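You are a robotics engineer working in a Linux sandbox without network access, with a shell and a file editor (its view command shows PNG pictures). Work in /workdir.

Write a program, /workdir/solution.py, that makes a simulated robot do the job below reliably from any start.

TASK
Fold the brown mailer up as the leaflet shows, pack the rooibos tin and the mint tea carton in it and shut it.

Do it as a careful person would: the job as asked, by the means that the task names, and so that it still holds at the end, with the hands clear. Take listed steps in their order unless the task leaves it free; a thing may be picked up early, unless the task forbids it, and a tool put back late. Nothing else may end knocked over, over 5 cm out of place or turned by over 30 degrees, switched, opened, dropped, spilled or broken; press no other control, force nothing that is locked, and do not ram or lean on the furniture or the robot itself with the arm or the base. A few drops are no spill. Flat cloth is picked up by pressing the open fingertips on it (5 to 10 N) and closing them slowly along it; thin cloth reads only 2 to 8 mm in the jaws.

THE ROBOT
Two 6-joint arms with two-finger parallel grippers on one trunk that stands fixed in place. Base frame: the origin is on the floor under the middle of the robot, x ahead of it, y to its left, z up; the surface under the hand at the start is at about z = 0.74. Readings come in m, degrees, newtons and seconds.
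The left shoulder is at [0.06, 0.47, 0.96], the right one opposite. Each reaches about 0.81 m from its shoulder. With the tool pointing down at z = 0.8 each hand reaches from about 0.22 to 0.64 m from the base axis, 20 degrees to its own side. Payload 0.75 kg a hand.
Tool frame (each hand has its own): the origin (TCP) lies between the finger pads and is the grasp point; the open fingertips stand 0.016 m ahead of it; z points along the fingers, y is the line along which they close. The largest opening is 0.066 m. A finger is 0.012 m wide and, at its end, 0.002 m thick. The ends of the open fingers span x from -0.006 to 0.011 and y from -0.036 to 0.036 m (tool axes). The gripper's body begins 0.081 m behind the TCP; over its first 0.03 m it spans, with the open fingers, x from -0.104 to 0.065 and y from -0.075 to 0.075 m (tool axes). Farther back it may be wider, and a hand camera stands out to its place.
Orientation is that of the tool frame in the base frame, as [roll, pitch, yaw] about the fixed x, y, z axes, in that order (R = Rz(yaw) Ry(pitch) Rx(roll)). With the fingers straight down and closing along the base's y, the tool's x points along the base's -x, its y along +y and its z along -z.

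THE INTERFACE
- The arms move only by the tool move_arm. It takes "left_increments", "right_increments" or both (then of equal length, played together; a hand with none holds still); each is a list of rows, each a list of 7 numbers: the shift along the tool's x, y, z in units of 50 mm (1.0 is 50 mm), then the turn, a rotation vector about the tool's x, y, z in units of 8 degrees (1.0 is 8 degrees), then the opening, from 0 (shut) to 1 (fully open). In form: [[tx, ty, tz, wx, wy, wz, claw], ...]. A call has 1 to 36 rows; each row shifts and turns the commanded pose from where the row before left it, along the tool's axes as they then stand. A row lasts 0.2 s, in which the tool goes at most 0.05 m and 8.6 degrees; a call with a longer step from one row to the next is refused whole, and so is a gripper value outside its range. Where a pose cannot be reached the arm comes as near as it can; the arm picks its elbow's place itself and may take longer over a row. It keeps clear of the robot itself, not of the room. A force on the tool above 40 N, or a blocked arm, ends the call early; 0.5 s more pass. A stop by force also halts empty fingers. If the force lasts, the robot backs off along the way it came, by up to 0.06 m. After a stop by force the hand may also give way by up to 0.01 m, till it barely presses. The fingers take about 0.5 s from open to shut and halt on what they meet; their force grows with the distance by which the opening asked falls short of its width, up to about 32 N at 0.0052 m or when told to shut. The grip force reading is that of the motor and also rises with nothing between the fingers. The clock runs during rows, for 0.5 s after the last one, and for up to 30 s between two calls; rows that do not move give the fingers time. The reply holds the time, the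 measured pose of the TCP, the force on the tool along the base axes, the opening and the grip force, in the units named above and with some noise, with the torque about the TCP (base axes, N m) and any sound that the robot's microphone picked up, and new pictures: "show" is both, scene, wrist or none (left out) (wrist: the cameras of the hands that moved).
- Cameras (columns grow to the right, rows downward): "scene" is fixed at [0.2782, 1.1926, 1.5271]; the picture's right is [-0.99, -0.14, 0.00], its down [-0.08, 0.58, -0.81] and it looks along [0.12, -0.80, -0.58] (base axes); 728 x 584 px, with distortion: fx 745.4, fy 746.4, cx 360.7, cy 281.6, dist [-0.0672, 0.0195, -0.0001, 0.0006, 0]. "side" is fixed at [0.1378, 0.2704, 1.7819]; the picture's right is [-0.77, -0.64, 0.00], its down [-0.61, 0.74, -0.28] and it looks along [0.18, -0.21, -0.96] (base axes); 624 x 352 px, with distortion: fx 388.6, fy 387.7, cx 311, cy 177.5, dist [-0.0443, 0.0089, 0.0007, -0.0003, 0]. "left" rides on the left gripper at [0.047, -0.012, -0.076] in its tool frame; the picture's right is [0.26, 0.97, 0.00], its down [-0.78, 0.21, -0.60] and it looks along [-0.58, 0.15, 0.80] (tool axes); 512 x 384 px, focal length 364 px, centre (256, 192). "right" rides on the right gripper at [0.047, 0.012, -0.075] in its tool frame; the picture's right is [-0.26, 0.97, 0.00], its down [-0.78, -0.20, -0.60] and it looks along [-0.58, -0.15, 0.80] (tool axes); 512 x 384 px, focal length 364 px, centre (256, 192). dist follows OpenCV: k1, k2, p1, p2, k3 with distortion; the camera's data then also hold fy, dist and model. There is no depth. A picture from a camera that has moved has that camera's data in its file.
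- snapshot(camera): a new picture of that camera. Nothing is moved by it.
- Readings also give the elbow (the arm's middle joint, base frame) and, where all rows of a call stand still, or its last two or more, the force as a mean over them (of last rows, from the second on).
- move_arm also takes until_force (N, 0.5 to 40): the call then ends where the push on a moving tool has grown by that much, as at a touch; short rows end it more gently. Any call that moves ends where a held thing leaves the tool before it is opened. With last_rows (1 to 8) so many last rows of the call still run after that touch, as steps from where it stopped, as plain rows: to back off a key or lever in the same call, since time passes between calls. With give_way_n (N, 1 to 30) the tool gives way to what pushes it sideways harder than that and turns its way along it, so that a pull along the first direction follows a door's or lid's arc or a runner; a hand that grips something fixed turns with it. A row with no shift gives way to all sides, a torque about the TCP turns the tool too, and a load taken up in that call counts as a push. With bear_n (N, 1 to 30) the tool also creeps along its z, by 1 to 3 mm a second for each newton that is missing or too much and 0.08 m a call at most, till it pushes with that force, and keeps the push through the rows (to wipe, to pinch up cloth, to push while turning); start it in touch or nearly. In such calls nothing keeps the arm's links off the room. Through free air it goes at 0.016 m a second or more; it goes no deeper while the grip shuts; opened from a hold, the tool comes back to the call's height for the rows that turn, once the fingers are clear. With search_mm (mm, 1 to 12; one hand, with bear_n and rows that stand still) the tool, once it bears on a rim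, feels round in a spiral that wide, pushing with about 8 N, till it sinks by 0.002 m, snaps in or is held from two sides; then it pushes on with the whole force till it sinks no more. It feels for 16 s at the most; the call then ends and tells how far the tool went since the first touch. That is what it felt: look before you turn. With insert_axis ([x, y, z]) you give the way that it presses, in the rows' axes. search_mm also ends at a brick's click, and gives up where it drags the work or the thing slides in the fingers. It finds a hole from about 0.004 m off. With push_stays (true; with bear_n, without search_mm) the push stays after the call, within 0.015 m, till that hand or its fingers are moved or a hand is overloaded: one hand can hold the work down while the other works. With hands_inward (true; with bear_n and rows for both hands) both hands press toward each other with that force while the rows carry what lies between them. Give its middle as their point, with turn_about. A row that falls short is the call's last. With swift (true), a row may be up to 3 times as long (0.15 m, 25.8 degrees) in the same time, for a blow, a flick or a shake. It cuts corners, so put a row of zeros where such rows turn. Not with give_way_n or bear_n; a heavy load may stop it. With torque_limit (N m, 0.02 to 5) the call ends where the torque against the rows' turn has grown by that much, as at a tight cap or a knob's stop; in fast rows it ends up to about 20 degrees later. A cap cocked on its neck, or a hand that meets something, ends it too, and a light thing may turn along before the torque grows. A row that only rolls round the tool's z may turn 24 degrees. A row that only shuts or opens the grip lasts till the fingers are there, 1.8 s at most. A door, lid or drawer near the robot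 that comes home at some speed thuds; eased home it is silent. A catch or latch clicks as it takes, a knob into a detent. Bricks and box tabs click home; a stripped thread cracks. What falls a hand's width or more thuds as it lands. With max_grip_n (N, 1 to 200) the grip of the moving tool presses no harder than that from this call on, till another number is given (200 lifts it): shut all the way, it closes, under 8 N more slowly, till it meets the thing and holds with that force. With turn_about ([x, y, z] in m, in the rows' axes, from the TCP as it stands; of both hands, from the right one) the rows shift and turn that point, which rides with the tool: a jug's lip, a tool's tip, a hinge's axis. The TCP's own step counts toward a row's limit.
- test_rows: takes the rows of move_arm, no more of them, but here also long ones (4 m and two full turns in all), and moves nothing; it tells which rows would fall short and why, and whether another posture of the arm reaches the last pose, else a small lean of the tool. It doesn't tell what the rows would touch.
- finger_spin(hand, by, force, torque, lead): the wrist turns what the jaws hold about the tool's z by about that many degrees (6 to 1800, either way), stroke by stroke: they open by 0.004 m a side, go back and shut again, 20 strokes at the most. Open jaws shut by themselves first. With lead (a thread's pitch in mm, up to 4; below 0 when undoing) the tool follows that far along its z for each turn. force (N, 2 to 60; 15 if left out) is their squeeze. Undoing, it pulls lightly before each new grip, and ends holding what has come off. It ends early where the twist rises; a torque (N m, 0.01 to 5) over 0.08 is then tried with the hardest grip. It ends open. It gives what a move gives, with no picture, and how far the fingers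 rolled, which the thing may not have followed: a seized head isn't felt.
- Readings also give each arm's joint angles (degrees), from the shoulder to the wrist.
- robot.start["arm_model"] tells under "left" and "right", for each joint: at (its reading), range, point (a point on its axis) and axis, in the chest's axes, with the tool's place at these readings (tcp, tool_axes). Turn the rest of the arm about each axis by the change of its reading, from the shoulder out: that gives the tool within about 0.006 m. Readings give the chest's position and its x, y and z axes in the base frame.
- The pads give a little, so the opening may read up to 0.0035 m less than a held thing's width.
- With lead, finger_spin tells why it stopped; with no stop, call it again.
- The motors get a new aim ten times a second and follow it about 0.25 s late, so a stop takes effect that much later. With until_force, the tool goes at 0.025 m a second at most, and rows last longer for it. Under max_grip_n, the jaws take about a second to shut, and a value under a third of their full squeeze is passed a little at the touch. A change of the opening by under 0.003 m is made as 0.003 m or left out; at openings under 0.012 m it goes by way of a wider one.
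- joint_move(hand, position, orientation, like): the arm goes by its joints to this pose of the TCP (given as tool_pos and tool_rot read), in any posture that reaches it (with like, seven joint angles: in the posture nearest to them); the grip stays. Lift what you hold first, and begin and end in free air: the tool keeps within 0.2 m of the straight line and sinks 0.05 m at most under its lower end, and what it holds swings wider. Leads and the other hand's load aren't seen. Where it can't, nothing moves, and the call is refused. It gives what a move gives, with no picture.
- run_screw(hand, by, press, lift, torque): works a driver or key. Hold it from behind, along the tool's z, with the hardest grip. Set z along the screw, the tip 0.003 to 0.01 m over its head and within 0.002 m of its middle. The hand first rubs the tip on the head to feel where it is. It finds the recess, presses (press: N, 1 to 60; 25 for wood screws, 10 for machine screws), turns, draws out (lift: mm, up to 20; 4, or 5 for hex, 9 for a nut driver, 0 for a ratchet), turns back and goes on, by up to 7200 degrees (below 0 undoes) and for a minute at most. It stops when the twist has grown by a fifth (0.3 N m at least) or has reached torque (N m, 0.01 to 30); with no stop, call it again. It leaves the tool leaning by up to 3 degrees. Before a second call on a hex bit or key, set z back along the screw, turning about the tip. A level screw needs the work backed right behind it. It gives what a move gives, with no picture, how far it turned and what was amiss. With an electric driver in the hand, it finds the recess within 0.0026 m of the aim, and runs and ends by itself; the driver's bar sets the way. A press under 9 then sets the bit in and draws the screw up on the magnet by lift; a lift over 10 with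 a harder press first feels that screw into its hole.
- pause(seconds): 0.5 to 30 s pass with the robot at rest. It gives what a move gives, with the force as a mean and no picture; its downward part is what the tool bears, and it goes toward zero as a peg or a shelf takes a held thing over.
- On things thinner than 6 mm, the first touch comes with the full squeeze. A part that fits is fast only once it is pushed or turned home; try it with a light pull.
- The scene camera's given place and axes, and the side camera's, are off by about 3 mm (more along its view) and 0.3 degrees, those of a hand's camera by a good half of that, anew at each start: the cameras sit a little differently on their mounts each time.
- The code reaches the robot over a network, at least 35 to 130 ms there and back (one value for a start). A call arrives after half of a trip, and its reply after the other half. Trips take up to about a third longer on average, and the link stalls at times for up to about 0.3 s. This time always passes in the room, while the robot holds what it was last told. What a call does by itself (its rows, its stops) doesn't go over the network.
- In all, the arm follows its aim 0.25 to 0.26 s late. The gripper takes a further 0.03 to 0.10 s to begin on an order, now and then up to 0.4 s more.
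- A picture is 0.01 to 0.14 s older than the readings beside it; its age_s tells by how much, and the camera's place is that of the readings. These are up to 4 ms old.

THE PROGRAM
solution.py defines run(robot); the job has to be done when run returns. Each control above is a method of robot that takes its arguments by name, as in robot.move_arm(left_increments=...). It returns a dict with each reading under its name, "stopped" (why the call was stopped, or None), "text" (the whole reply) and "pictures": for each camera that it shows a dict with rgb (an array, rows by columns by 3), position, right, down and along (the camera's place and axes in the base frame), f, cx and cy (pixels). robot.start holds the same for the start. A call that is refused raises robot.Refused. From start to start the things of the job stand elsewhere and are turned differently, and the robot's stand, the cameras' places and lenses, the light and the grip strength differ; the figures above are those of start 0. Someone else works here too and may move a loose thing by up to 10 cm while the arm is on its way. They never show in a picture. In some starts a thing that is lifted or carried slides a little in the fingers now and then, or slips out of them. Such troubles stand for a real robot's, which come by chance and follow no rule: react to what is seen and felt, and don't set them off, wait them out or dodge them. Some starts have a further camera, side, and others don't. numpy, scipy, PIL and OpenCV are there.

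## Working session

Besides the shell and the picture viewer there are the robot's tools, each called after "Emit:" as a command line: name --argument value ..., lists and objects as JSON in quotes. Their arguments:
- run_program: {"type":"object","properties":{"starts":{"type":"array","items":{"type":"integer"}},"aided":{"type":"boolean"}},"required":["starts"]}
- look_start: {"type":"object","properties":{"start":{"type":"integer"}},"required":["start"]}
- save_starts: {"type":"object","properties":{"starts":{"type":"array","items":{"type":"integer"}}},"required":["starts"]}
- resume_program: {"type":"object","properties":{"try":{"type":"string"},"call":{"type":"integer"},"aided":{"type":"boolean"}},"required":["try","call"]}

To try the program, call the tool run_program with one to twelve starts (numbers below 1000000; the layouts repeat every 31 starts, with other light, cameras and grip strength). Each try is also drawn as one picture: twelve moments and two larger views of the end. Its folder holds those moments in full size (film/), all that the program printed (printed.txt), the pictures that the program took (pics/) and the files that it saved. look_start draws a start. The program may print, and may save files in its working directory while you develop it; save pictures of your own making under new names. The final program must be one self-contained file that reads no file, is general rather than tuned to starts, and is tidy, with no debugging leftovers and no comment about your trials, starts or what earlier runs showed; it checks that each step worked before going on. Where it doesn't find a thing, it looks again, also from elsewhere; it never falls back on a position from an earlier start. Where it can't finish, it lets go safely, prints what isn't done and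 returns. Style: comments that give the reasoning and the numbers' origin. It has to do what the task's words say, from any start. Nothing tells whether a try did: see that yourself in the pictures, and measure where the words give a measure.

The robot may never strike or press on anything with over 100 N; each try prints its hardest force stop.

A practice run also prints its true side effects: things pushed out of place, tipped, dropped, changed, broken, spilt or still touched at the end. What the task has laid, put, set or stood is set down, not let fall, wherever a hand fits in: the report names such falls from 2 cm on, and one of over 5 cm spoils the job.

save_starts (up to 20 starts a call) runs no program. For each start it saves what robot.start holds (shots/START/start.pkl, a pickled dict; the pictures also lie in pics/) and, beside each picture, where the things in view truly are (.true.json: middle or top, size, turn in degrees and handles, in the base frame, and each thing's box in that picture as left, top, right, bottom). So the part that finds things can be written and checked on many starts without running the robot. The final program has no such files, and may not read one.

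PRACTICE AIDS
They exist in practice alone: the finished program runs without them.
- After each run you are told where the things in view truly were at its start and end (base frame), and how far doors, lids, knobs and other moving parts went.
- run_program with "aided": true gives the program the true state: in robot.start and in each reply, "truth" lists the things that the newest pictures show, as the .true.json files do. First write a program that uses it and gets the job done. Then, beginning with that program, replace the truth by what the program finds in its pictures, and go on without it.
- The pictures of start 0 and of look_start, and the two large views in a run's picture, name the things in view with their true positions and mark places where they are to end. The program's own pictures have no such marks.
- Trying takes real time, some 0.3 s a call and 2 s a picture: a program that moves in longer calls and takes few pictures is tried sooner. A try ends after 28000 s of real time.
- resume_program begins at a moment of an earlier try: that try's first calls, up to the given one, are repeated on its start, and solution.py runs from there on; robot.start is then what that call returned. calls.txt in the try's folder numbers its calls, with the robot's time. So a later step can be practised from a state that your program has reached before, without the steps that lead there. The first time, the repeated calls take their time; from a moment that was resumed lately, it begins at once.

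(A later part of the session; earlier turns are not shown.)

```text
truly, parts that move: brown mailer right inner wall turns from 90 (shut) to 0 (open) degrees: 0 at the start, -0.1 to 110.3 on the way, 100.2 at the end; brown mailer right wall top turns from 90 (shut) to 0 (open) degrees: 0 at the start, -0.1 to 83.2 on the way, 79.1 at the end; brown mailer right outer wall turns from 90 (shut) to 0 (open) degrees: -0 at the start, -0.1 to 90.9 on the way, 89.7 at the end; brown mailer right back ear turns from 90 (shut) to 0 (open) degrees: 0 at the start, -10.9 to 172 on the way, 89.5 at the end; brown mailer left lid wing turns from 90 (shut) to 0 (open) degrees: 0 at the start, -17.6 to 172 on the way, 98.5 at the end; brown mailer right front ear turns from 90 (shut) to 0 (open) degrees: -0 at the start, -29.4 to 172 on the way, 89.5 at the end; brown mailer left back ear turns from 90 (shut) to 0 (open) degrees: 0 at the start, -22.1 to 172 on the way, 89.5 at the end; brown mailer lid turns from 90 (shut) to 0 (open) degrees: -0 at the start, -4.7 to 91.5 on the way, 91.5 at the end
done: the mailer is folded, packed and shut

start 183: the program ran to its end; ended at 894 s after 342 calls; force stops 0; side effects: none; picture: runs/110_start183/film.png
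truly, at the start (base frame, m): brown mailer middle [0.295, -0.032, 0.741], turned -88.0 degrees; rooibos tin middle [0.35, 0.355, 0.749], turned -101.0 degrees; brown mailer inside top [0.299, -0.032, 0.743], turned -88.0 degrees; mint tea carton middle [0.44, -0.235, 0.749], turned -109.0 degrees; brown mailer left back ear middle [0.377, 0.091, 0.741], turned to 0.0 degrees (shut 90.0, open 0.0); brown mailer left inner wall middle [0.288, 0.167, 0.741], turned to 0.0 degrees (shut 90.0, open 0.0); brown mailer left wall top middle [0.289, 0.133, 0.741], turned to 0.0 degrees (shut 90.0, open 0.0); brown mailer left outer wall middle [0.29, 0.098, 0.741], turned to -0.0 degrees (shut 90.0, open 0.0); brown mailer left lid wing middle [0.466, 0.085, 0.741], turned to 0.0 degrees (shut 90.0, open 0.0); brown mailer right outer wall middle [0.3, -0.162, 0.741], turned to -0.0 degrees (shut 90.0, open 0.0); brown mailer right wall top middle [0.301, -0.197, 0.741], turned to 0.0 degrees (shut 90.0, open 0.0); brown mailer right back ear middle [0.386, -0.149, 0.741], turned to 0.0 degrees (shut 90.0, open 0.0); brown mailer right inner wall middle [0.303, -0.231, 0.741], turned to 0.0 degrees (shut 90.0, open 0.0); brown mailer right front ear middle [0.213, -0.155, 0.741], turned to -0.0 degrees (shut 90.0, open 0.0); brown mailer left front ear middle [0.204, 0.085, 0.741], turned to -0.0 degrees (shut 90.0, open 0.0); brown mailer back wall middle [0.383, -0.029, 0.741], turned to -0.0 degrees (shut 90.0, open 0.0)
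truly, at the end (base frame, m): brown mailer middle [0.378, -0.005, 0.741], turned -91.0 degrees; rooibos tin middle [0.388, 0.032, 0.752], turned 178.0 degrees; brown mailer inside top [0.382, -0.005, 0.743], turned -91.0 degrees; mint tea carton middle [0.381, -0.041, 0.752], turned 180.0 degrees; brown mailer right wall top middle [0.376, -0.1, 0.805], turned to 79.8 degrees (shut 90.0, open 0.0); brown mailer left wall top middle [0.38, 0.09, 0.805], turned to 81.1 degrees (shut 90.0, open 0.0); brown mailer right outer wall middle [0.376, -0.104, 0.773], turned to 89.6 degrees (shut 90.0, open 0.0); brown mailer right back ear middle [0.407, -0.101, 0.771], turned to 89.5 degrees (shut 90.0, open 0.0); brown mailer right inner wall middle [0.376, -0.097, 0.775], turned to 99.5 degrees (shut 90.0, open 0.0); brown mailer right front ear middle [0.344, -0.1, 0.772], turned to 89.5 degrees (shut 90.0, open 0.0); brown mailer right lid wing middle [0.378, -0.09, 0.779], turned to 96.6 degrees (shut 90.0, open 0.0); brown mailer left outer wall middle [0.38, 0.093, 0.773], turned to 89.6 degrees (shut 90.0, open 0.0); brown mailer left inner wall middle [0.38, 0.086, 0.775], turned to 98.2 degrees (shut 90.0, open 0.0); brown mailer left front ear middle [0.348, 0.09, 0.772], turned to 89.5 degrees (shut 90.0, open 0.0); brown mailer left back ear middle [0.411, 0.089, 0.771], turned to 89.5 degrees (shut 90.0, open 0.0); brown mailer left lid wing middle [0.381, 0.08, 0.779], turned to 94.7 degrees (shut 90.0, open 0.0)
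truly, parts that move: brown mailer left back ear turns from 90 (shut) to 0 (open) degrees: 0 at the start, -25.5 to 172 on the way, 89.5 at the end; brown mailer left inner wall turns from 90 (shut) to 0 (open) degrees: 0 at the start, -0.1 to 110.8 on the way, 98.2 at the end; brown mailer left wall top turns from 90 (shut) to 0 (open) degrees: 0 at the start, -0.2 to 98.8 on the way, 81.1 at the end; brown mailer left outer wall turns from 90 (shut) to 0 (open) degrees: -0 at the start, -0 to 90.6 on the way, 89.6 at the end; brown mailer left lid wing turns from 90 (shut) to 0 (open) degrees: 0 at the start, -15.3 to 166.8 on the way, 94.7 at the end; brown mailer right outer wall turns from 90 (shut) to 0 (open) degrees: -0 at the start, -0.1 to 90.9 on the way, 89.6 at the end; brown mailer right wall top turns from 90 (shut) to 0 (open) degrees: 0 at the start, -0.8 to 89.9 on the way, 79.8 at the end; brown mailer right back ear turns from 90 (shut) to 0 (open) degrees: 0 at the start, -12.9 to 172 on the way, 89.5 at the end
done: the mailer is folded, packed and shut
```

```bash
cd /workdir; cat src/6_fold.py; tail -42 runs/110_start180/calls.txt | tr '\n' ';'
```

```text
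# ---------------------------------------------------------------------------------------------------
# Folding the tray
#
# A crease springs back to about 0.6 of the angle that it was held at, so a wall has to be bent to nearly
# 150 degrees to stand upright. A crease is also stiff beside the mailer's weight (2.2 N m a radian for
# each metre of its length), so one hand holds the floor down while the other one folds.
# ---------------------------------------------------------------------------------------------------

# Where the mailer lies for each step. Flat, it just fits between the table's edge and the leaflet. The front
# wall and its ears need room for a hand between them and the robot, while the other hand still reaches the
# lid. The lid is shut with a hand behind the back wall, which has to be in reach.
FOR_BACK, FOR_FRONT = on_table(0.31, 0), on_table(0.45, 0, -2)
FOR_EARS, FOR_TRAY = on_table(0.405, 0), on_table(0.37, 0)
WALL_STIFFNESS = 0.42  # N m a radian


def lid_angle(bot):
    """The lid's angle from upright."""
    return bot.world.angle('back') - 90 + bot.world.angle('lid')


def on_floor(x, y, R):
    return at([x, y, THICK], R, TIP)


HOLD = on_floor(-0.012, 0.02, tilt(0, 0, 180))


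def placed(bot, goal, slack):
    """Whether the mailer lies at the goal: within 6 mm ahead, 8 mm aside and 2.5 degrees, times the slack."""
    T = bot.world.mailer()
    return max(*abs(T - goal)[:2, 3] / [0.006, 0.008], gap(T, goal)[1] / 2.5) < slack


def way_to(hand, goal):
    """The motion that takes the mailer to the goal, and a little more, since the fingers creep on the card."""
    way = sided(hand.side, inv(hand.world.mailer()) @ goal)
    return between(np.eye(4), way, 1 + min(0.25, 0.02 / np.linalg.norm(way[:3, 3])))


def drag(bot, goal):
    """The hands press on the mailer with 9 N each. Slide it to the goal, against a friction of 0.4."""
    moves, plans = [(hand.plan().end, way_to(hand, goal)) for hand in bot.hands], []
    n = int(max(max(d / 0.01, a / 3) for d, a in (gap(T, way @ T) for T, way in moves))) + 1
    for hand, (T, way) in zip(bot.hands, moves):
        path = [between(np.eye(4), way, (k + 1) / n) @ T for k in range(n)]
        plans.append(hand.plan().line(*path, push=9 * (0.4 * unit((way @ T - T)[:3, 3]) - Z)).relax().by(z=0.03))
    bot.run(*plans)
    bot.world.expect_mailer(goal, 0.005)


def sliding_grip(hand, goal):
    """Where the hand presses to slide the mailer to the goal.

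    On the flat blank it tries places from the outer wall to the lid, since the blank may lie far aside or
    with a corner at the robot's plate. Once a wall is up it goes farther out, clear of the ears.
    """
    flat = hand.angle('back') < 10
    places = [(0, 0.13), (0.015, 0.2), (0.058, 0.125), (0.118, 0.105), (0.15, 0.07)]
    for x, y in places if flat else [(0, 0.2), (0.015, 0.2)]:
        T = on_floor(x, y, tilt(-90, 15 if flat else 8, -90))
        with suppress(Trouble):
            plan = hand.plan().swing(shifted(T, z=0.07), OPEN).line(T, way_to(hand, goal) @ T)
            if hand.bot.clearance([plan], alone=True) > 0.012:
                return T
    raise Trouble(f'the {hand.side} hand cannot get at the mailer')


def slide(bot, goal):
    """Press on both side flaps and slide the mailer until it lies at the goal."""
    for slack in (1, 1, 1, 1.2, 1.4, 1.6, 1.8):
        clear_table(bot)
        if placed(bot, goal, slack):
            return
        before = bot.world.mailer()
        bot.run(*(hand.plan().swing(shifted(sliding_grip(hand, goal), z=0.07), OPEN).stay(2) for hand in bot.hands))
        bot.look()
        if gap(before, bot.world.mailer())[0] < 0.02:  # else it has been moved meanwhile
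            bot.run(*(hand.plan().press(sliding_grip(hand, goal), 9) for hand in bot.hands))
            drag(bot, goal)
        bot.watch()
    raise Trouble('the mailer does not slide into place')


def come(hand, T, opening):
    """From the side to just over a place on the mailer's floor, passing over the walls."""
    return hand.plan().swing(shifted(T, y=0.1, z=0.1), opening).line(shifted(T, z=0.085), shifted(T, z=0.03))


def leave(hand):
    return hand.plan().relax().by(z=0.075).by(y=0.1, z=0.025).retire()


def hold(hand, T, force):
    """Press with both open fingertips. If only one bears, the torque shows it, and the hand is rolled level."""
    hand.plan().press(T, force).run()
    for _ in range(2):
        torque = hand.measured[:3, 0] @ hand.moment
        if abs(torque) < 0.4:
            break
        plan = hand.plan()
        plan.line(plan.end @ pose(TIP, turn(X, sign(hand.side) * torque / 0.8)) @ pose(-TIP)).stay(1).run()


def pry_pose(x, y, z, finger):
    """The outer finger's inner face at a point. The hand leans so that its other finger clears the card."""
    return at([x, y, z], tilt(-90, 8, 90 - 90 * finger), pad(finger))


def pry(hand, x, y, finger, radius, top):
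    """Lift the cut edge at (x, y) of a flap that lies flat, so that it stays up by some 15 mm.

    No finger fits under flat card. But a finger that is pushed against the edge with 7 N grips it by
    friction and takes it up along its arc. A finger that is 1 mm too high would ride over the edge, so the
    hand first feels for the table, and then slides in on it to feel for the edge.
    """
    plan = hand.plan().line(pry_pose(x, y + 0.006, 0.006, finger), opening=OPEN, push=NO_FORCE, step=0.006)
    plan.line(pry_pose(x, y + 0.006, 0, finger), push=-9 * Z, step=0.006).stay(1).run()
    z = min(apply(hand.now, pad(finger))[2], 0)
    plan = hand.plan().line(pry_pose(x, y + 0.006, z, finger), push=-5 * Z)
    plan.line(pry_pose(x, y - 0.004, z, finger), push=-5 * Z - 8 * Y, step=0.003).stay(2).run()
    T = pry_pose(x, apply(hand.now, pad(finger))[1] - 0.001, z, finger)
    plan = hand.plan().line(T, push=-Z - 7 * Y)
    for angle in (1, 4, *range(9, top + 1, 6)):
        c, s = cs(angle)
        plan.line(shifted(T, y=radius * (c - 1), z=radius * s), push=-7 * (c * Y + s * Z) + 1.5 * (c * Z - s * Y))
    plan.stay(10).by(y=0.012, push=NO_FORCE).by(y=0.023).run()


def wing_grip(angle, wing, slant, opening=THICK, out=0.011):
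    """From the side, just above the back wall, with that wall and the lid's wing at these angles.

    slant turns the hand in the wing's plane. The lower finger's end is so far out from the wing's crease.
    """
    M, (c, s) = panel('wing', back=angle, wing=wing), cs(slant)
    R = frame(-c * M[:3, 1] - s * M[:3, 0], y=M[:3, 2])
    return at(apply(M, [WALL + 0.084, WING + out, -THICK / 2]), R, pad(-1, opening))


def lid_grip(angle, opening=THICK, off=0.0):
    return wing_grip(angle, 0, 25, opening, -0.008) @ pose(-off * Y)


def check_grip(hand, least, most, what):
    if not least < hand.width < most:
        raise Trouble(f'the {hand.side} hand has not got hold of {what} (opening {hand.width * 1e3:.1f} mm)')


def grasp_lid(hand):
    """Take the standing lid by its faces. The lower finger keeps its place while the jaws close."""
    angle = hand.angle('back')
    T = lid_grip(angle, 0.04, 0.012)
    plan = hand.plan().swing(backed(T, 0.08), 0.04).line(T, step=0.015)
    for opening in (0.03, 0.02, 0.012):
        plan.line(lid_grip(angle, opening, opening / 2 - 0.006), opening=opening)
    plan.line(lid_grip(angle), opening=0).stay(2).run()
    check_grip(hand, 0.0008, 0.006, 'the lid')


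# The angles of the back wall and the wing, and the hand's slant, that keep the hand's body over the table.
BEND_BACK = np.array([(0, 43, 0), (15, 37, 8), (30, 27, 17), (45, 14, 24), (60, 5, 25), (80, 0, 25), (110, 0, 25),
                      (130, -8, 27), (146, -18, 28)])


def back_grip(angle, opening=THICK):
    return wing_grip(angle, *(np.interp(angle, BEND_BACK[:, 0], column) for column in BEND_BACK.T[1:]), opening)


def lift_wing(hand):
    """Pry up a wing of the flat lid, to have something to raise the back wall by."""
    T = on_floor(0.165, 0.03, tilt(-60, 20, 90))
    hand.bot.run(hand.plan().swing(pry_pose(0.186, WING_EDGE + 0.005, 0.03, 1), OPEN),
                 hand.other.plan().swing(shifted(T, z=0.05), 0))
    hand.other.plan().press(T, 20).run()
    pry(hand, 0.186, WING_EDGE, 1, WING_EDGE - WING, 52)
    hand.bot.run(hand.plan().by(-0.04, 0.04, 0.05), hand.other.plan().relax().by(-0.02, 0.02, 0.06))


def grasp_wing(hand, angle):
    """Take the wing by its faces. The lower finger keeps its place while the jaws close."""
    if angle:
        widest, T = 0.054, back_grip(angle, 0.054) @ pose(-0.012 * Y)
        plan = hand.plan().swing(backed(T, 0.07), widest).line(T, step=0.01)
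    else:  # the finger comes in 2 mm over the table, on which it would stick
        widest, T = OPEN, shifted(wing_grip(0, 35, 0, OPEN), z=-0.0015)
        plan = hand.plan().swing(shifted(T, -0.01, 0.1, 0.083), widest)
        plan.line(shifted(T, 0.011, 0.068, 0.003), step=0.015)
        plan.line(shifted(T, 0.006, 0.028), shifted(T, y=0.007), step=0.008)
    for opening in np.linspace(widest, 0.012, 9):
        plan.line(back_grip(angle, opening), opening=opening, step=0.008)
    plan.line(back_grip(angle), opening=0).stay(2).run()
    check_grip(hand, 0.0008, 0.006, 'the wing')


def back_force(angle):
    """The force on the lid that bends the back wall. Past upright, a push down the wall is added that
    makes the whole force vertical, so that the mailer needs no other hold and does not slide."""
    c, s = cs(angle)
    across = WALL_STIFFNESS * np.radians(0.45 * angle) / 0.084
    along = min(12, across * s / max(-c, 1e-3)) if angle > 85 else 0
    return across * np.array([-s, 0, c]) - along * np.array([c, 0, s])


def back_wall(hand):
    bot, holder = hand.bot, hand.other
    slide(bot, FOR_BACK)
    if hand.angle('back') < 12 and hand.angle('wing') < 18:
        lift_wing(hand)
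        bot.watch({hand.hinge('wing'): 28})
        if hand.angle('wing') < 18:
            raise Trouble('the wing has not come up')
    T = on_floor(-0.01, 0, tilt(0, 0, 180))
    come(holder, T, OPEN).press(T, 17).run()
    first = min(hand.angle('back'), 84) if hand.angle('back') > 10 else 0
    grasp_wing(hand, first)
    plan = hand.plan()
    for angle in (*np.arange(first + 3, 85, 3), 86):
        plan.line(back_grip(angle), push=back_force(angle))
    plan.run()
    check_grip(hand, 0.0008, 0.006, 'the wing')
    holder.plan().relax().by(z=0.03).by(-0.01, 0.22, 0.05).retire().run()
    plan = hand.plan()
    for angle in (*range(90, 131, 5), 134, 138, 142, 145, 147):
        plan.line(back_grip(angle), push=back_force(angle))
    plan.stay(90)  # the crease yields for some 15 s
    for angle in range(140, 89, -10):
        plan.line(back_grip(angle), push=back_force(angle) * max(0.3, (angle - 88) / 58))
    plan.relax().stay(2, 0.04).back(0.06).run()


def shelf(angle):
    """The lower open finger under the front wall, 48 mm from its crease."""
    R = turn(X, -np.interp(angle, [40, 100], [0, 20])) @ tilt(0, np.interp(angle, [20, 100], [54, 50]), 90)
    return at(apply(panel('front', front=angle), [-WALL - 0.048, 0.07, -THICK / 2]), R, pad(-np.sign(R[0, 1])))


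def before_front(hand, angle):
    T = shifted(shelf(angle), x=-0.026)
    return hand.plan().swing(shifted(T, 0.01, 0.03, 0.06), OPEN).line(T)


def push_front(hand, angles, wait):
    """Push the front wall over through the angles, wait, let it spring back and take the hand away."""
    def force(angle):
        c, s = cs(angle)
        across = WALL_STIFFNESS * np.radians(max(0.45 * angle, 15)) / 0.048
        return across * (np.array([s, 0, c]) + np.interp(angle, [70, 125], [0, 0.35]) * np.array([c, 0, -s]))

    plan, holding, rest = hand.plan(), hand.other.plan(), 0.6 * angles[-1]
    for angle in angles:
        plan.line(shelf(angle), push=force(angle))
        # Past upright the push itself bears down on the mailer, and the hold can ease off.
        holding.line(holding.end, push=-np.interp(angle, [115, 135], [20, 13]) * Z)
        holding.stay(len(plan.steps) - len(holding.steps))
    plan.stay(wait)
    for share in (0.8, 0.6, 0.4, 0.2, 0, -0.2):
        angle = rest + share * (angles[-1] - rest)
        plan.line(shelf(angle), push=force(angle) * max(share, 0))
    hand.bot.run(plan.by(x=-0.015, z=0.02).by(y=0.04, z=0.06), holding)
    leave(hand.other).run()


def lift_front(hand):
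    """The front wall is too stiff to pry. So the other hand tips the whole mailer back by its lid, which
    lifts the front edge by 25 mm, and sets that edge down on a finger."""
    bot, holder = hand.bot, hand.other
    slide(bot, FOR_FRONT)
    before_front(hand, 6).run()
    grasp_lid(holder)
    holder.plan().line(*map(lid_grip, np.linspace(hand.angle('back'), 63, 6)[1:])).stay(1).run()
    hand.plan().line(shelf(6), step=0.008).run()
    holder.plan().line(*map(lid_grip, (66, 69, 72, 76, 80))).stay(2, 0.04).back(0.09).retire().run()
    T = on_floor(-0.008, 0.042, tilt(0, 4, 180))
    come(holder, T, OPEN).press(T, 20).run()
    push_front(hand, range(14, 79, 8), 5)


def front_wall(hand):
    bot, holder = hand.bot, hand.other
    slide(bot, FOR_FRONT)
    # The hold is as far back as it can be, since the wall comes over to within 10 mm of the middle.
    T, first = on_floor(0.0355, 0.042, tilt(0, 18.5, 180)), max(hand.angle('front') - 16, 8)
    come(holder, T, OPEN).press(T, 20).run()
    before_front(hand, first).line(shelf(first), step=0.008).run()
    push_front(hand, [*np.arange(first, 125, 8), 130, 135, 139, 143], 90)


def pinch(plan, place, inside):
    """Squeeze a flap flat against its wall for 3 s, which leaves it at about 98 degrees, and let go.

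    place(inside, opening) is the pose with the pushing finger so far inside the wall (both in mm).
    """
    for t in np.linspace(1, 0, 8)[1:]:
        plan.line(place(inside * t, 50 * t), opening=0.05 * t)
    plan.stay(15).run()
    return plan.hand.plan().line(place(36, 60), opening=0.06, step=0.002)


# The way of the finger that sweeps an ear in, and the hand's slope: out from the ear's crease, inside the
# wall, height (mm), degrees. It starts low and far out; else the wall tips and the ear jams on the side flap.
EAR_SWEEP = [(43, -3, 15, 40), (41, 13, 16, 40), (32, 27, 19, 37), (18, 37, 28, 30), (2, 40, 36, 24), (-14, 38, 37, 23)]


def fold_ear(hand, wall):
    """One finger sweeps the ear round while the other passes behind the wall; then they pinch both."""
    def place(out, inside, z, slope, opening=50):
        lean = z / np.tan(np.radians(np.interp(out, [18, 41], [89, hand.angle(wall)])))
        x = WALL + (lean - inside + opening / 2) / 1e3
        return at([x if wall == 'back' else -x, EAR + out / 1e3, z / 1e3],
                  tilt(-90, 90 - (slope if wall == 'back' else 40), -90), TIP)

    # Overbending the wall has bent the ear back; the finger comes in 22 degrees behind it.
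    c, s = cs(min(hand.angle(wall + ' ear'), -10) - 22)
    entry, (out, inside, z, slope) = place(48 * c, 48 * s, 15, 40), EAR_SWEEP[-1]
    plan = hand.plan().swing(shifted(entry, y=0.051, z=0.035), 0.05)
    plan.line(shifted(entry, y=0.031, z=0.005), entry, step=0.015).line(*(place(*p) for p in EAR_SWEEP), step=0.006)
    plan = pinch(plan, lambda inside, opening: place(out, inside, z, slope, opening), inside)
    plan.line(place(10, 36, z, slope, 60), place(70, 36, z + 10, slope + 8, 60), step=0.015).run()


def ears(hand):
    slide(hand.bot, FOR_EARS)
    come(hand.other, HOLD, OPEN).run()
    hold(hand.other, HOLD, 24)
    for wall in ('front', 'back'):
        if hand.angle(wall + ' ear') < 80:
            fold_ear(hand, wall)
    hand.bot.run(hand.plan().retire(), leave(hand.other))


# Shut fingertips under the side flap's free edge: angle of the outer wall, and of the inner wall to it.
UNDER_SIDE = np.array([(0, 20, -100), (15, 33, -100), (30, 43, -105)])
# Then they push it up and over: the same two angles, distance from the free edge (mm), the hand's lean.
RAISE_SIDE = np.array([(30, 43, 20, 52), (48, 47, 28, 60), (68, 47, 37, 70), (88, 47, 45, 78), (91, 70, 48, 80)])
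# The fingers' sides press the ridge down on the ears' edges, which bends the upper of its two creases; left
# to itself, the lower one would take all the bend. Place (mm) and force (N), each inward and down.
RIDGE = [(83, 71.5, 3, 6), (82, 71, 6, 10), (80, 70, 7, 13)]
# The open jaws come over the side. While the outer finger stands the outer wall up, the inner one keeps the
# inner wall just above the ears, which it would drag along; then it rolls that wall in. Rows hold the inner
# finger's y and z (mm), the hand's lean, pitch and yaw, and the opening (mm).
CAGE = np.array([(134, 98, 28, 14, 22, 66), (90, 92, 26, 16, 15, 66), (72, 77, 27, 19, 5, 58), (52, 75, 22, 25, 0, 56),
                 (56, 61, 17, 31, 0, 49), (57, 47, 15, 35, 0, 46), (69, 37, 10, 38, 0, 32)])
# After a roll that has not caught, the inner wall lies level, and the jaws come in lower.
CAGE_AGAIN = np.vstack([(112, 77, 26, 15, 16, 66), (86, 74, 27, 16, 12, 62), CAGE[2:]])
# The angles of the outer wall, its top and the inner wall: as they spring back after the ridge has been
# creased, as they do after a roll that has not caught, and with the tabs in their slots.
STOOD, ROLLED, CAUGHT = (53, 42, 19), (55, 45, 65), (90, 78, 101)


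def under_side(outer, bend, yaw):
    c, s = cs(max(outer + bend, 65))
    edge = apply(panel('inner', outer=outer, top=bend / 3, inner=bend * 2 / 3), [-0.005, INNER_EDGE, 0])
    R = turn(X, -45) @ tilt(0, 0, yaw)
    return at(edge + 0.0052 * np.array([0, s, -c]) - 0.017 * np.array([0, c, s]), R, TIP)


def raise_side(outer, bend, distance, lean):
    R, (c, s) = tilt(-90, lean, -90), cs(max(outer + bend, 110 - lean))
    edge = apply(panel('inner', outer=outer, top=bend / 4, inner=bend * 3 / 4), [-0.01, INNER_EDGE, 0])
    normal = np.array([0, s, -c])
    off = THICK / 2 + TIP_HALF_WIDTH * abs(normal @ R[:, 0])
    return at(edge - distance / 1e3 * np.array([0, c, s]) + off * normal, R, TIP)


def cage(y, z, lean, pitch, yaw, opening):
    R = turn(X, -lean) @ tilt(0, pitch, 180 + yaw)
    return at([0.03, y / 1e3, z / 1e3], R, pad(1, opening / 1e3))


def side_angles(hand, *angles):
    return dict(zip(map(hand.hinge, ('outer', 'top', 'inner')), angles))


def side_lift(hand):
    """The height of the side flap's free edge."""
    return apply(hand.world.panels()[hand.hinge('inner')], [0, sign(hand.side) * INNER_EDGE, 0])[2] - TABLE


def stand_side(hand):
    """Pry the side flap up, stand the outer wall against the ears and crease the ridge over them."""
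    for _ in range(3):
        if side_lift(hand) > 0.012:
            break
        hand.plan().swing(pry_pose(-0.012, INNER_EDGE + 0.005, 0.03, -1), OPEN).run()
        pry(hand, -0.012, INNER_EDGE, -1, INNER_EDGE - TOP, 57)
        hand.bot.look(side_angles(hand, 0, 2, 14), cameras=[hand.side])
    if side_lift(hand) < 0.012:
        raise Trouble('the side flap has not come up')
    T = under_side(*UNDER_SIDE[0])
    plan = hand.plan().swing(shifted(T, y=0.04, z=0.05), 0)
    plan.line(shifted(T, y=0.025, z=0.004), shifted(T, y=0.008), T, step=0.008)
    plan.line(*(under_side(*blend(UNDER_SIDE, t)) for t in quarters(0, 2)), step=0.008)
    for t in quarters(0, 4):
        plan.line(raise_side(*blend(RAISE_SIDE, t)), opening=0.062 if t > 1 else 0, step=0.008)
    for y, z, inward, down in RIDGE:
        plan.line(at([-0.01, y / 1e3, z / 1e3], tilt(-90, 80, -90), TIP + TIP_HALF_WIDTH * X),
                  push=-inward * Y - down * Z).stay(6)
    plan.stay(15).relax().by(y=0.01, z=0.02, step=0.012).by(y=0.04, z=0.015, step=0.012).by(y=0.045, step=0.012)
    plan.retire().stay(2).run()
    hand.bot.look(side_angles(hand, *STOOD), cameras=[hand.side, 'scene'])
    if hand.angle('outer') < 35 or hand.angle('top') < 25:
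        raise Trouble('the outer wall has not stayed up')


def follow_cage(plan, way):
    for t in quarters(0, len(way) - 1):
        key = blend(way, t)
        plan.line(cage(*key), opening=key[-1] / 1e3, step=0.008)
    return plan


def roll_side(hand):
    """Roll the inner wall down inside the ears and click its two tabs into the floor's slots."""
    way = CAGE if hand.angle('top') + hand.angle('inner') < 90 else CAGE_AGAIN
    T = cage(*way[0])
    plan = follow_cage(hand.plan().swing(shifted(T, y=0.03, z=0.01), OPEN).line(T, step=0.01), way)
    clicks = plan.line(cage(76, 35, 2, 38, 0, 30)).stay(6, 0).run()
    # Rolling the pinch shears the three layers (9 mm). The tabs mostly stand on the floor and keep them from
    # closing; a roll outward lifts the inner wall and frees them. The jaws may have shut higher than planned.
    height = max(apply(hand.now, TIP)[2] * 1e3 - 1, 33)
    shut = lambda lean: cage(90, height, lean, 38, 0, 9)
    for lean in range(3, 14, 2):
        clicks += hand.plan().line(shut(lean)).stay(2).run()
        if hand.width < 0.0125:
            break
    clicks += hand.plan().line(shut(3), spin=3).line(shut(3), push=-7 * Z).run()
    if hand.width < 0.0125 and height < 50:
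        # The holder makes room. A roll inward drives the inner wall down, and each of its tabs clicks.
        hand.other.plan().relax().by(y=0.005, z=0.02).by(y=0.025, z=0.06).by(y=0.09, z=0.03).run()
        for lean in range(-3, -22, -3):
            clicks += hand.plan().line(shut(lean)).stay(2).run()
            if clicks >= 2:
                break
        hand.plan().line(shut(lean - 9), spin=3).stay(2).run()
    if clicks:
        hand.plan().relax().stay(4, 0.035).back(0.06).by(y=0.06, z=0.035).run()
    else:  # the side will spring open, and would hook a hand that went straight out
        plan = hand.plan().relax().line(cage(76, 35, 2, 38, 0, 30), opening=0.03, spin=3)
        follow_cage(plan, CAGE_AGAIN[::-1]).by(y=0.04, z=0.02).run()
        raise Trouble('the tabs have not clicked')


def square_tray(bot):
    """Take a tray that has strayed by its front wall and draw it back. The lid must still be straight."""
    for slack in (1.2, 1.5, 2):
        if placed(bot, FOR_TRAY, slack):
            return
        hand = bot.nearer
        T = at([-WALL - 0.042 * cs(hand.angle('front'))[0], 0.025, 0.042], tilt(0, 0, -90), TIP)
        way_in = shifted(T, y=0.12, z=0.09), shifted(T, z=0.08), shifted(T, z=0.03)
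        hand.plan().swing(way_in[0], 0.04).line(*way_in[1:]).line(T, step=0.01).stay(5, 0).run()
        check_grip(hand, 0.0008, 0.006, 'the front wall')
        bot.world.expect_mailer(FOR_TRAY, 0.005)
        hand.plan().line(shifted(T, z=0.002), step=0.01, spin=3).line(T).stay(2).stay(3, 0.03).line(*way_in[::-1]).run()
        bot.watch()


def side_wall(hand):
    bot = hand.bot
    if max(abs(h.angle('outer')) for h in bot.hands) < 15:
        slide(bot, FOR_TRAY)
    else:
        clear_table(bot)
        square_tray(bot)
    T = on_floor(-0.005, 0.042, tilt(-90, 14, 180))
    come(hand.other, T, 0).press(T, 20).run()
    if hand.angle('outer') < 35 or hand.angle('top') < 25:
        stand_side(hand)
    roll_side(hand)


def side_caught(hand):
    """Only the tabs can keep the side rolled up once the hands are off it. From then on it is rigid."""
    caught = hand.angle('outer') > 82 and hand.angle('top') + hand.angle('inner') > 160
    if caught:
        rigid = {**side_angles(hand, *CAUGHT), hand.hinge('front ear'): 90, hand.hinge('back ear'): 90}
        if hand.other.hinge('outer') in hand.bot.known:
            rigid.update(front=90, back=90)
        hand.world.expect(rigid, 0.5)
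        hand.bot.known.update(rigid)
    return caught
320 849.9 s move_arm;321 853.4 s move_arm;322 855.0 s move_arm;323 857.1 s move_arm;324 858.8 s move_arm;325 860.4 s move_arm;326 862.0 s move_arm;327 863.6 s move_arm;328 865.5 s move_arm;329 871.7 s move_arm;330 873.5 s move_arm;331 877.8 s move_arm;332 877.9 s snapshot;333 878.0 s snapshot;334 878.1 s snapshot;335 882.8 s move_arm;336 889.0 s move_arm;337 892.0 s move_arm;338 892.1 s snapshot;339 892.2 s snapshot;340 892.4 s snapshot;341 897.0 s move_arm;342 903.2 s move_arm;343 906.3 s move_arm;344 906.4 s snapshot;345 906.5 s snapshot;346 906.6 s snapshot;347 911.3 s move_arm;348 917.5 s move_arm;349 920.6 s move_arm;350 920.7 s snapshot;351 920.8 s snapshot;352 920.9 s snapshot;353 925.6 s move_arm;354 931.9 s move_arm;355 934.9 s move_arm;356 935.0 s snapshot;357 935.1 s snapshot;358 935.2 s snapshot;359 938.0 s move_arm;360 940.0 s move_arm;361 941.9 s move_arm;
```

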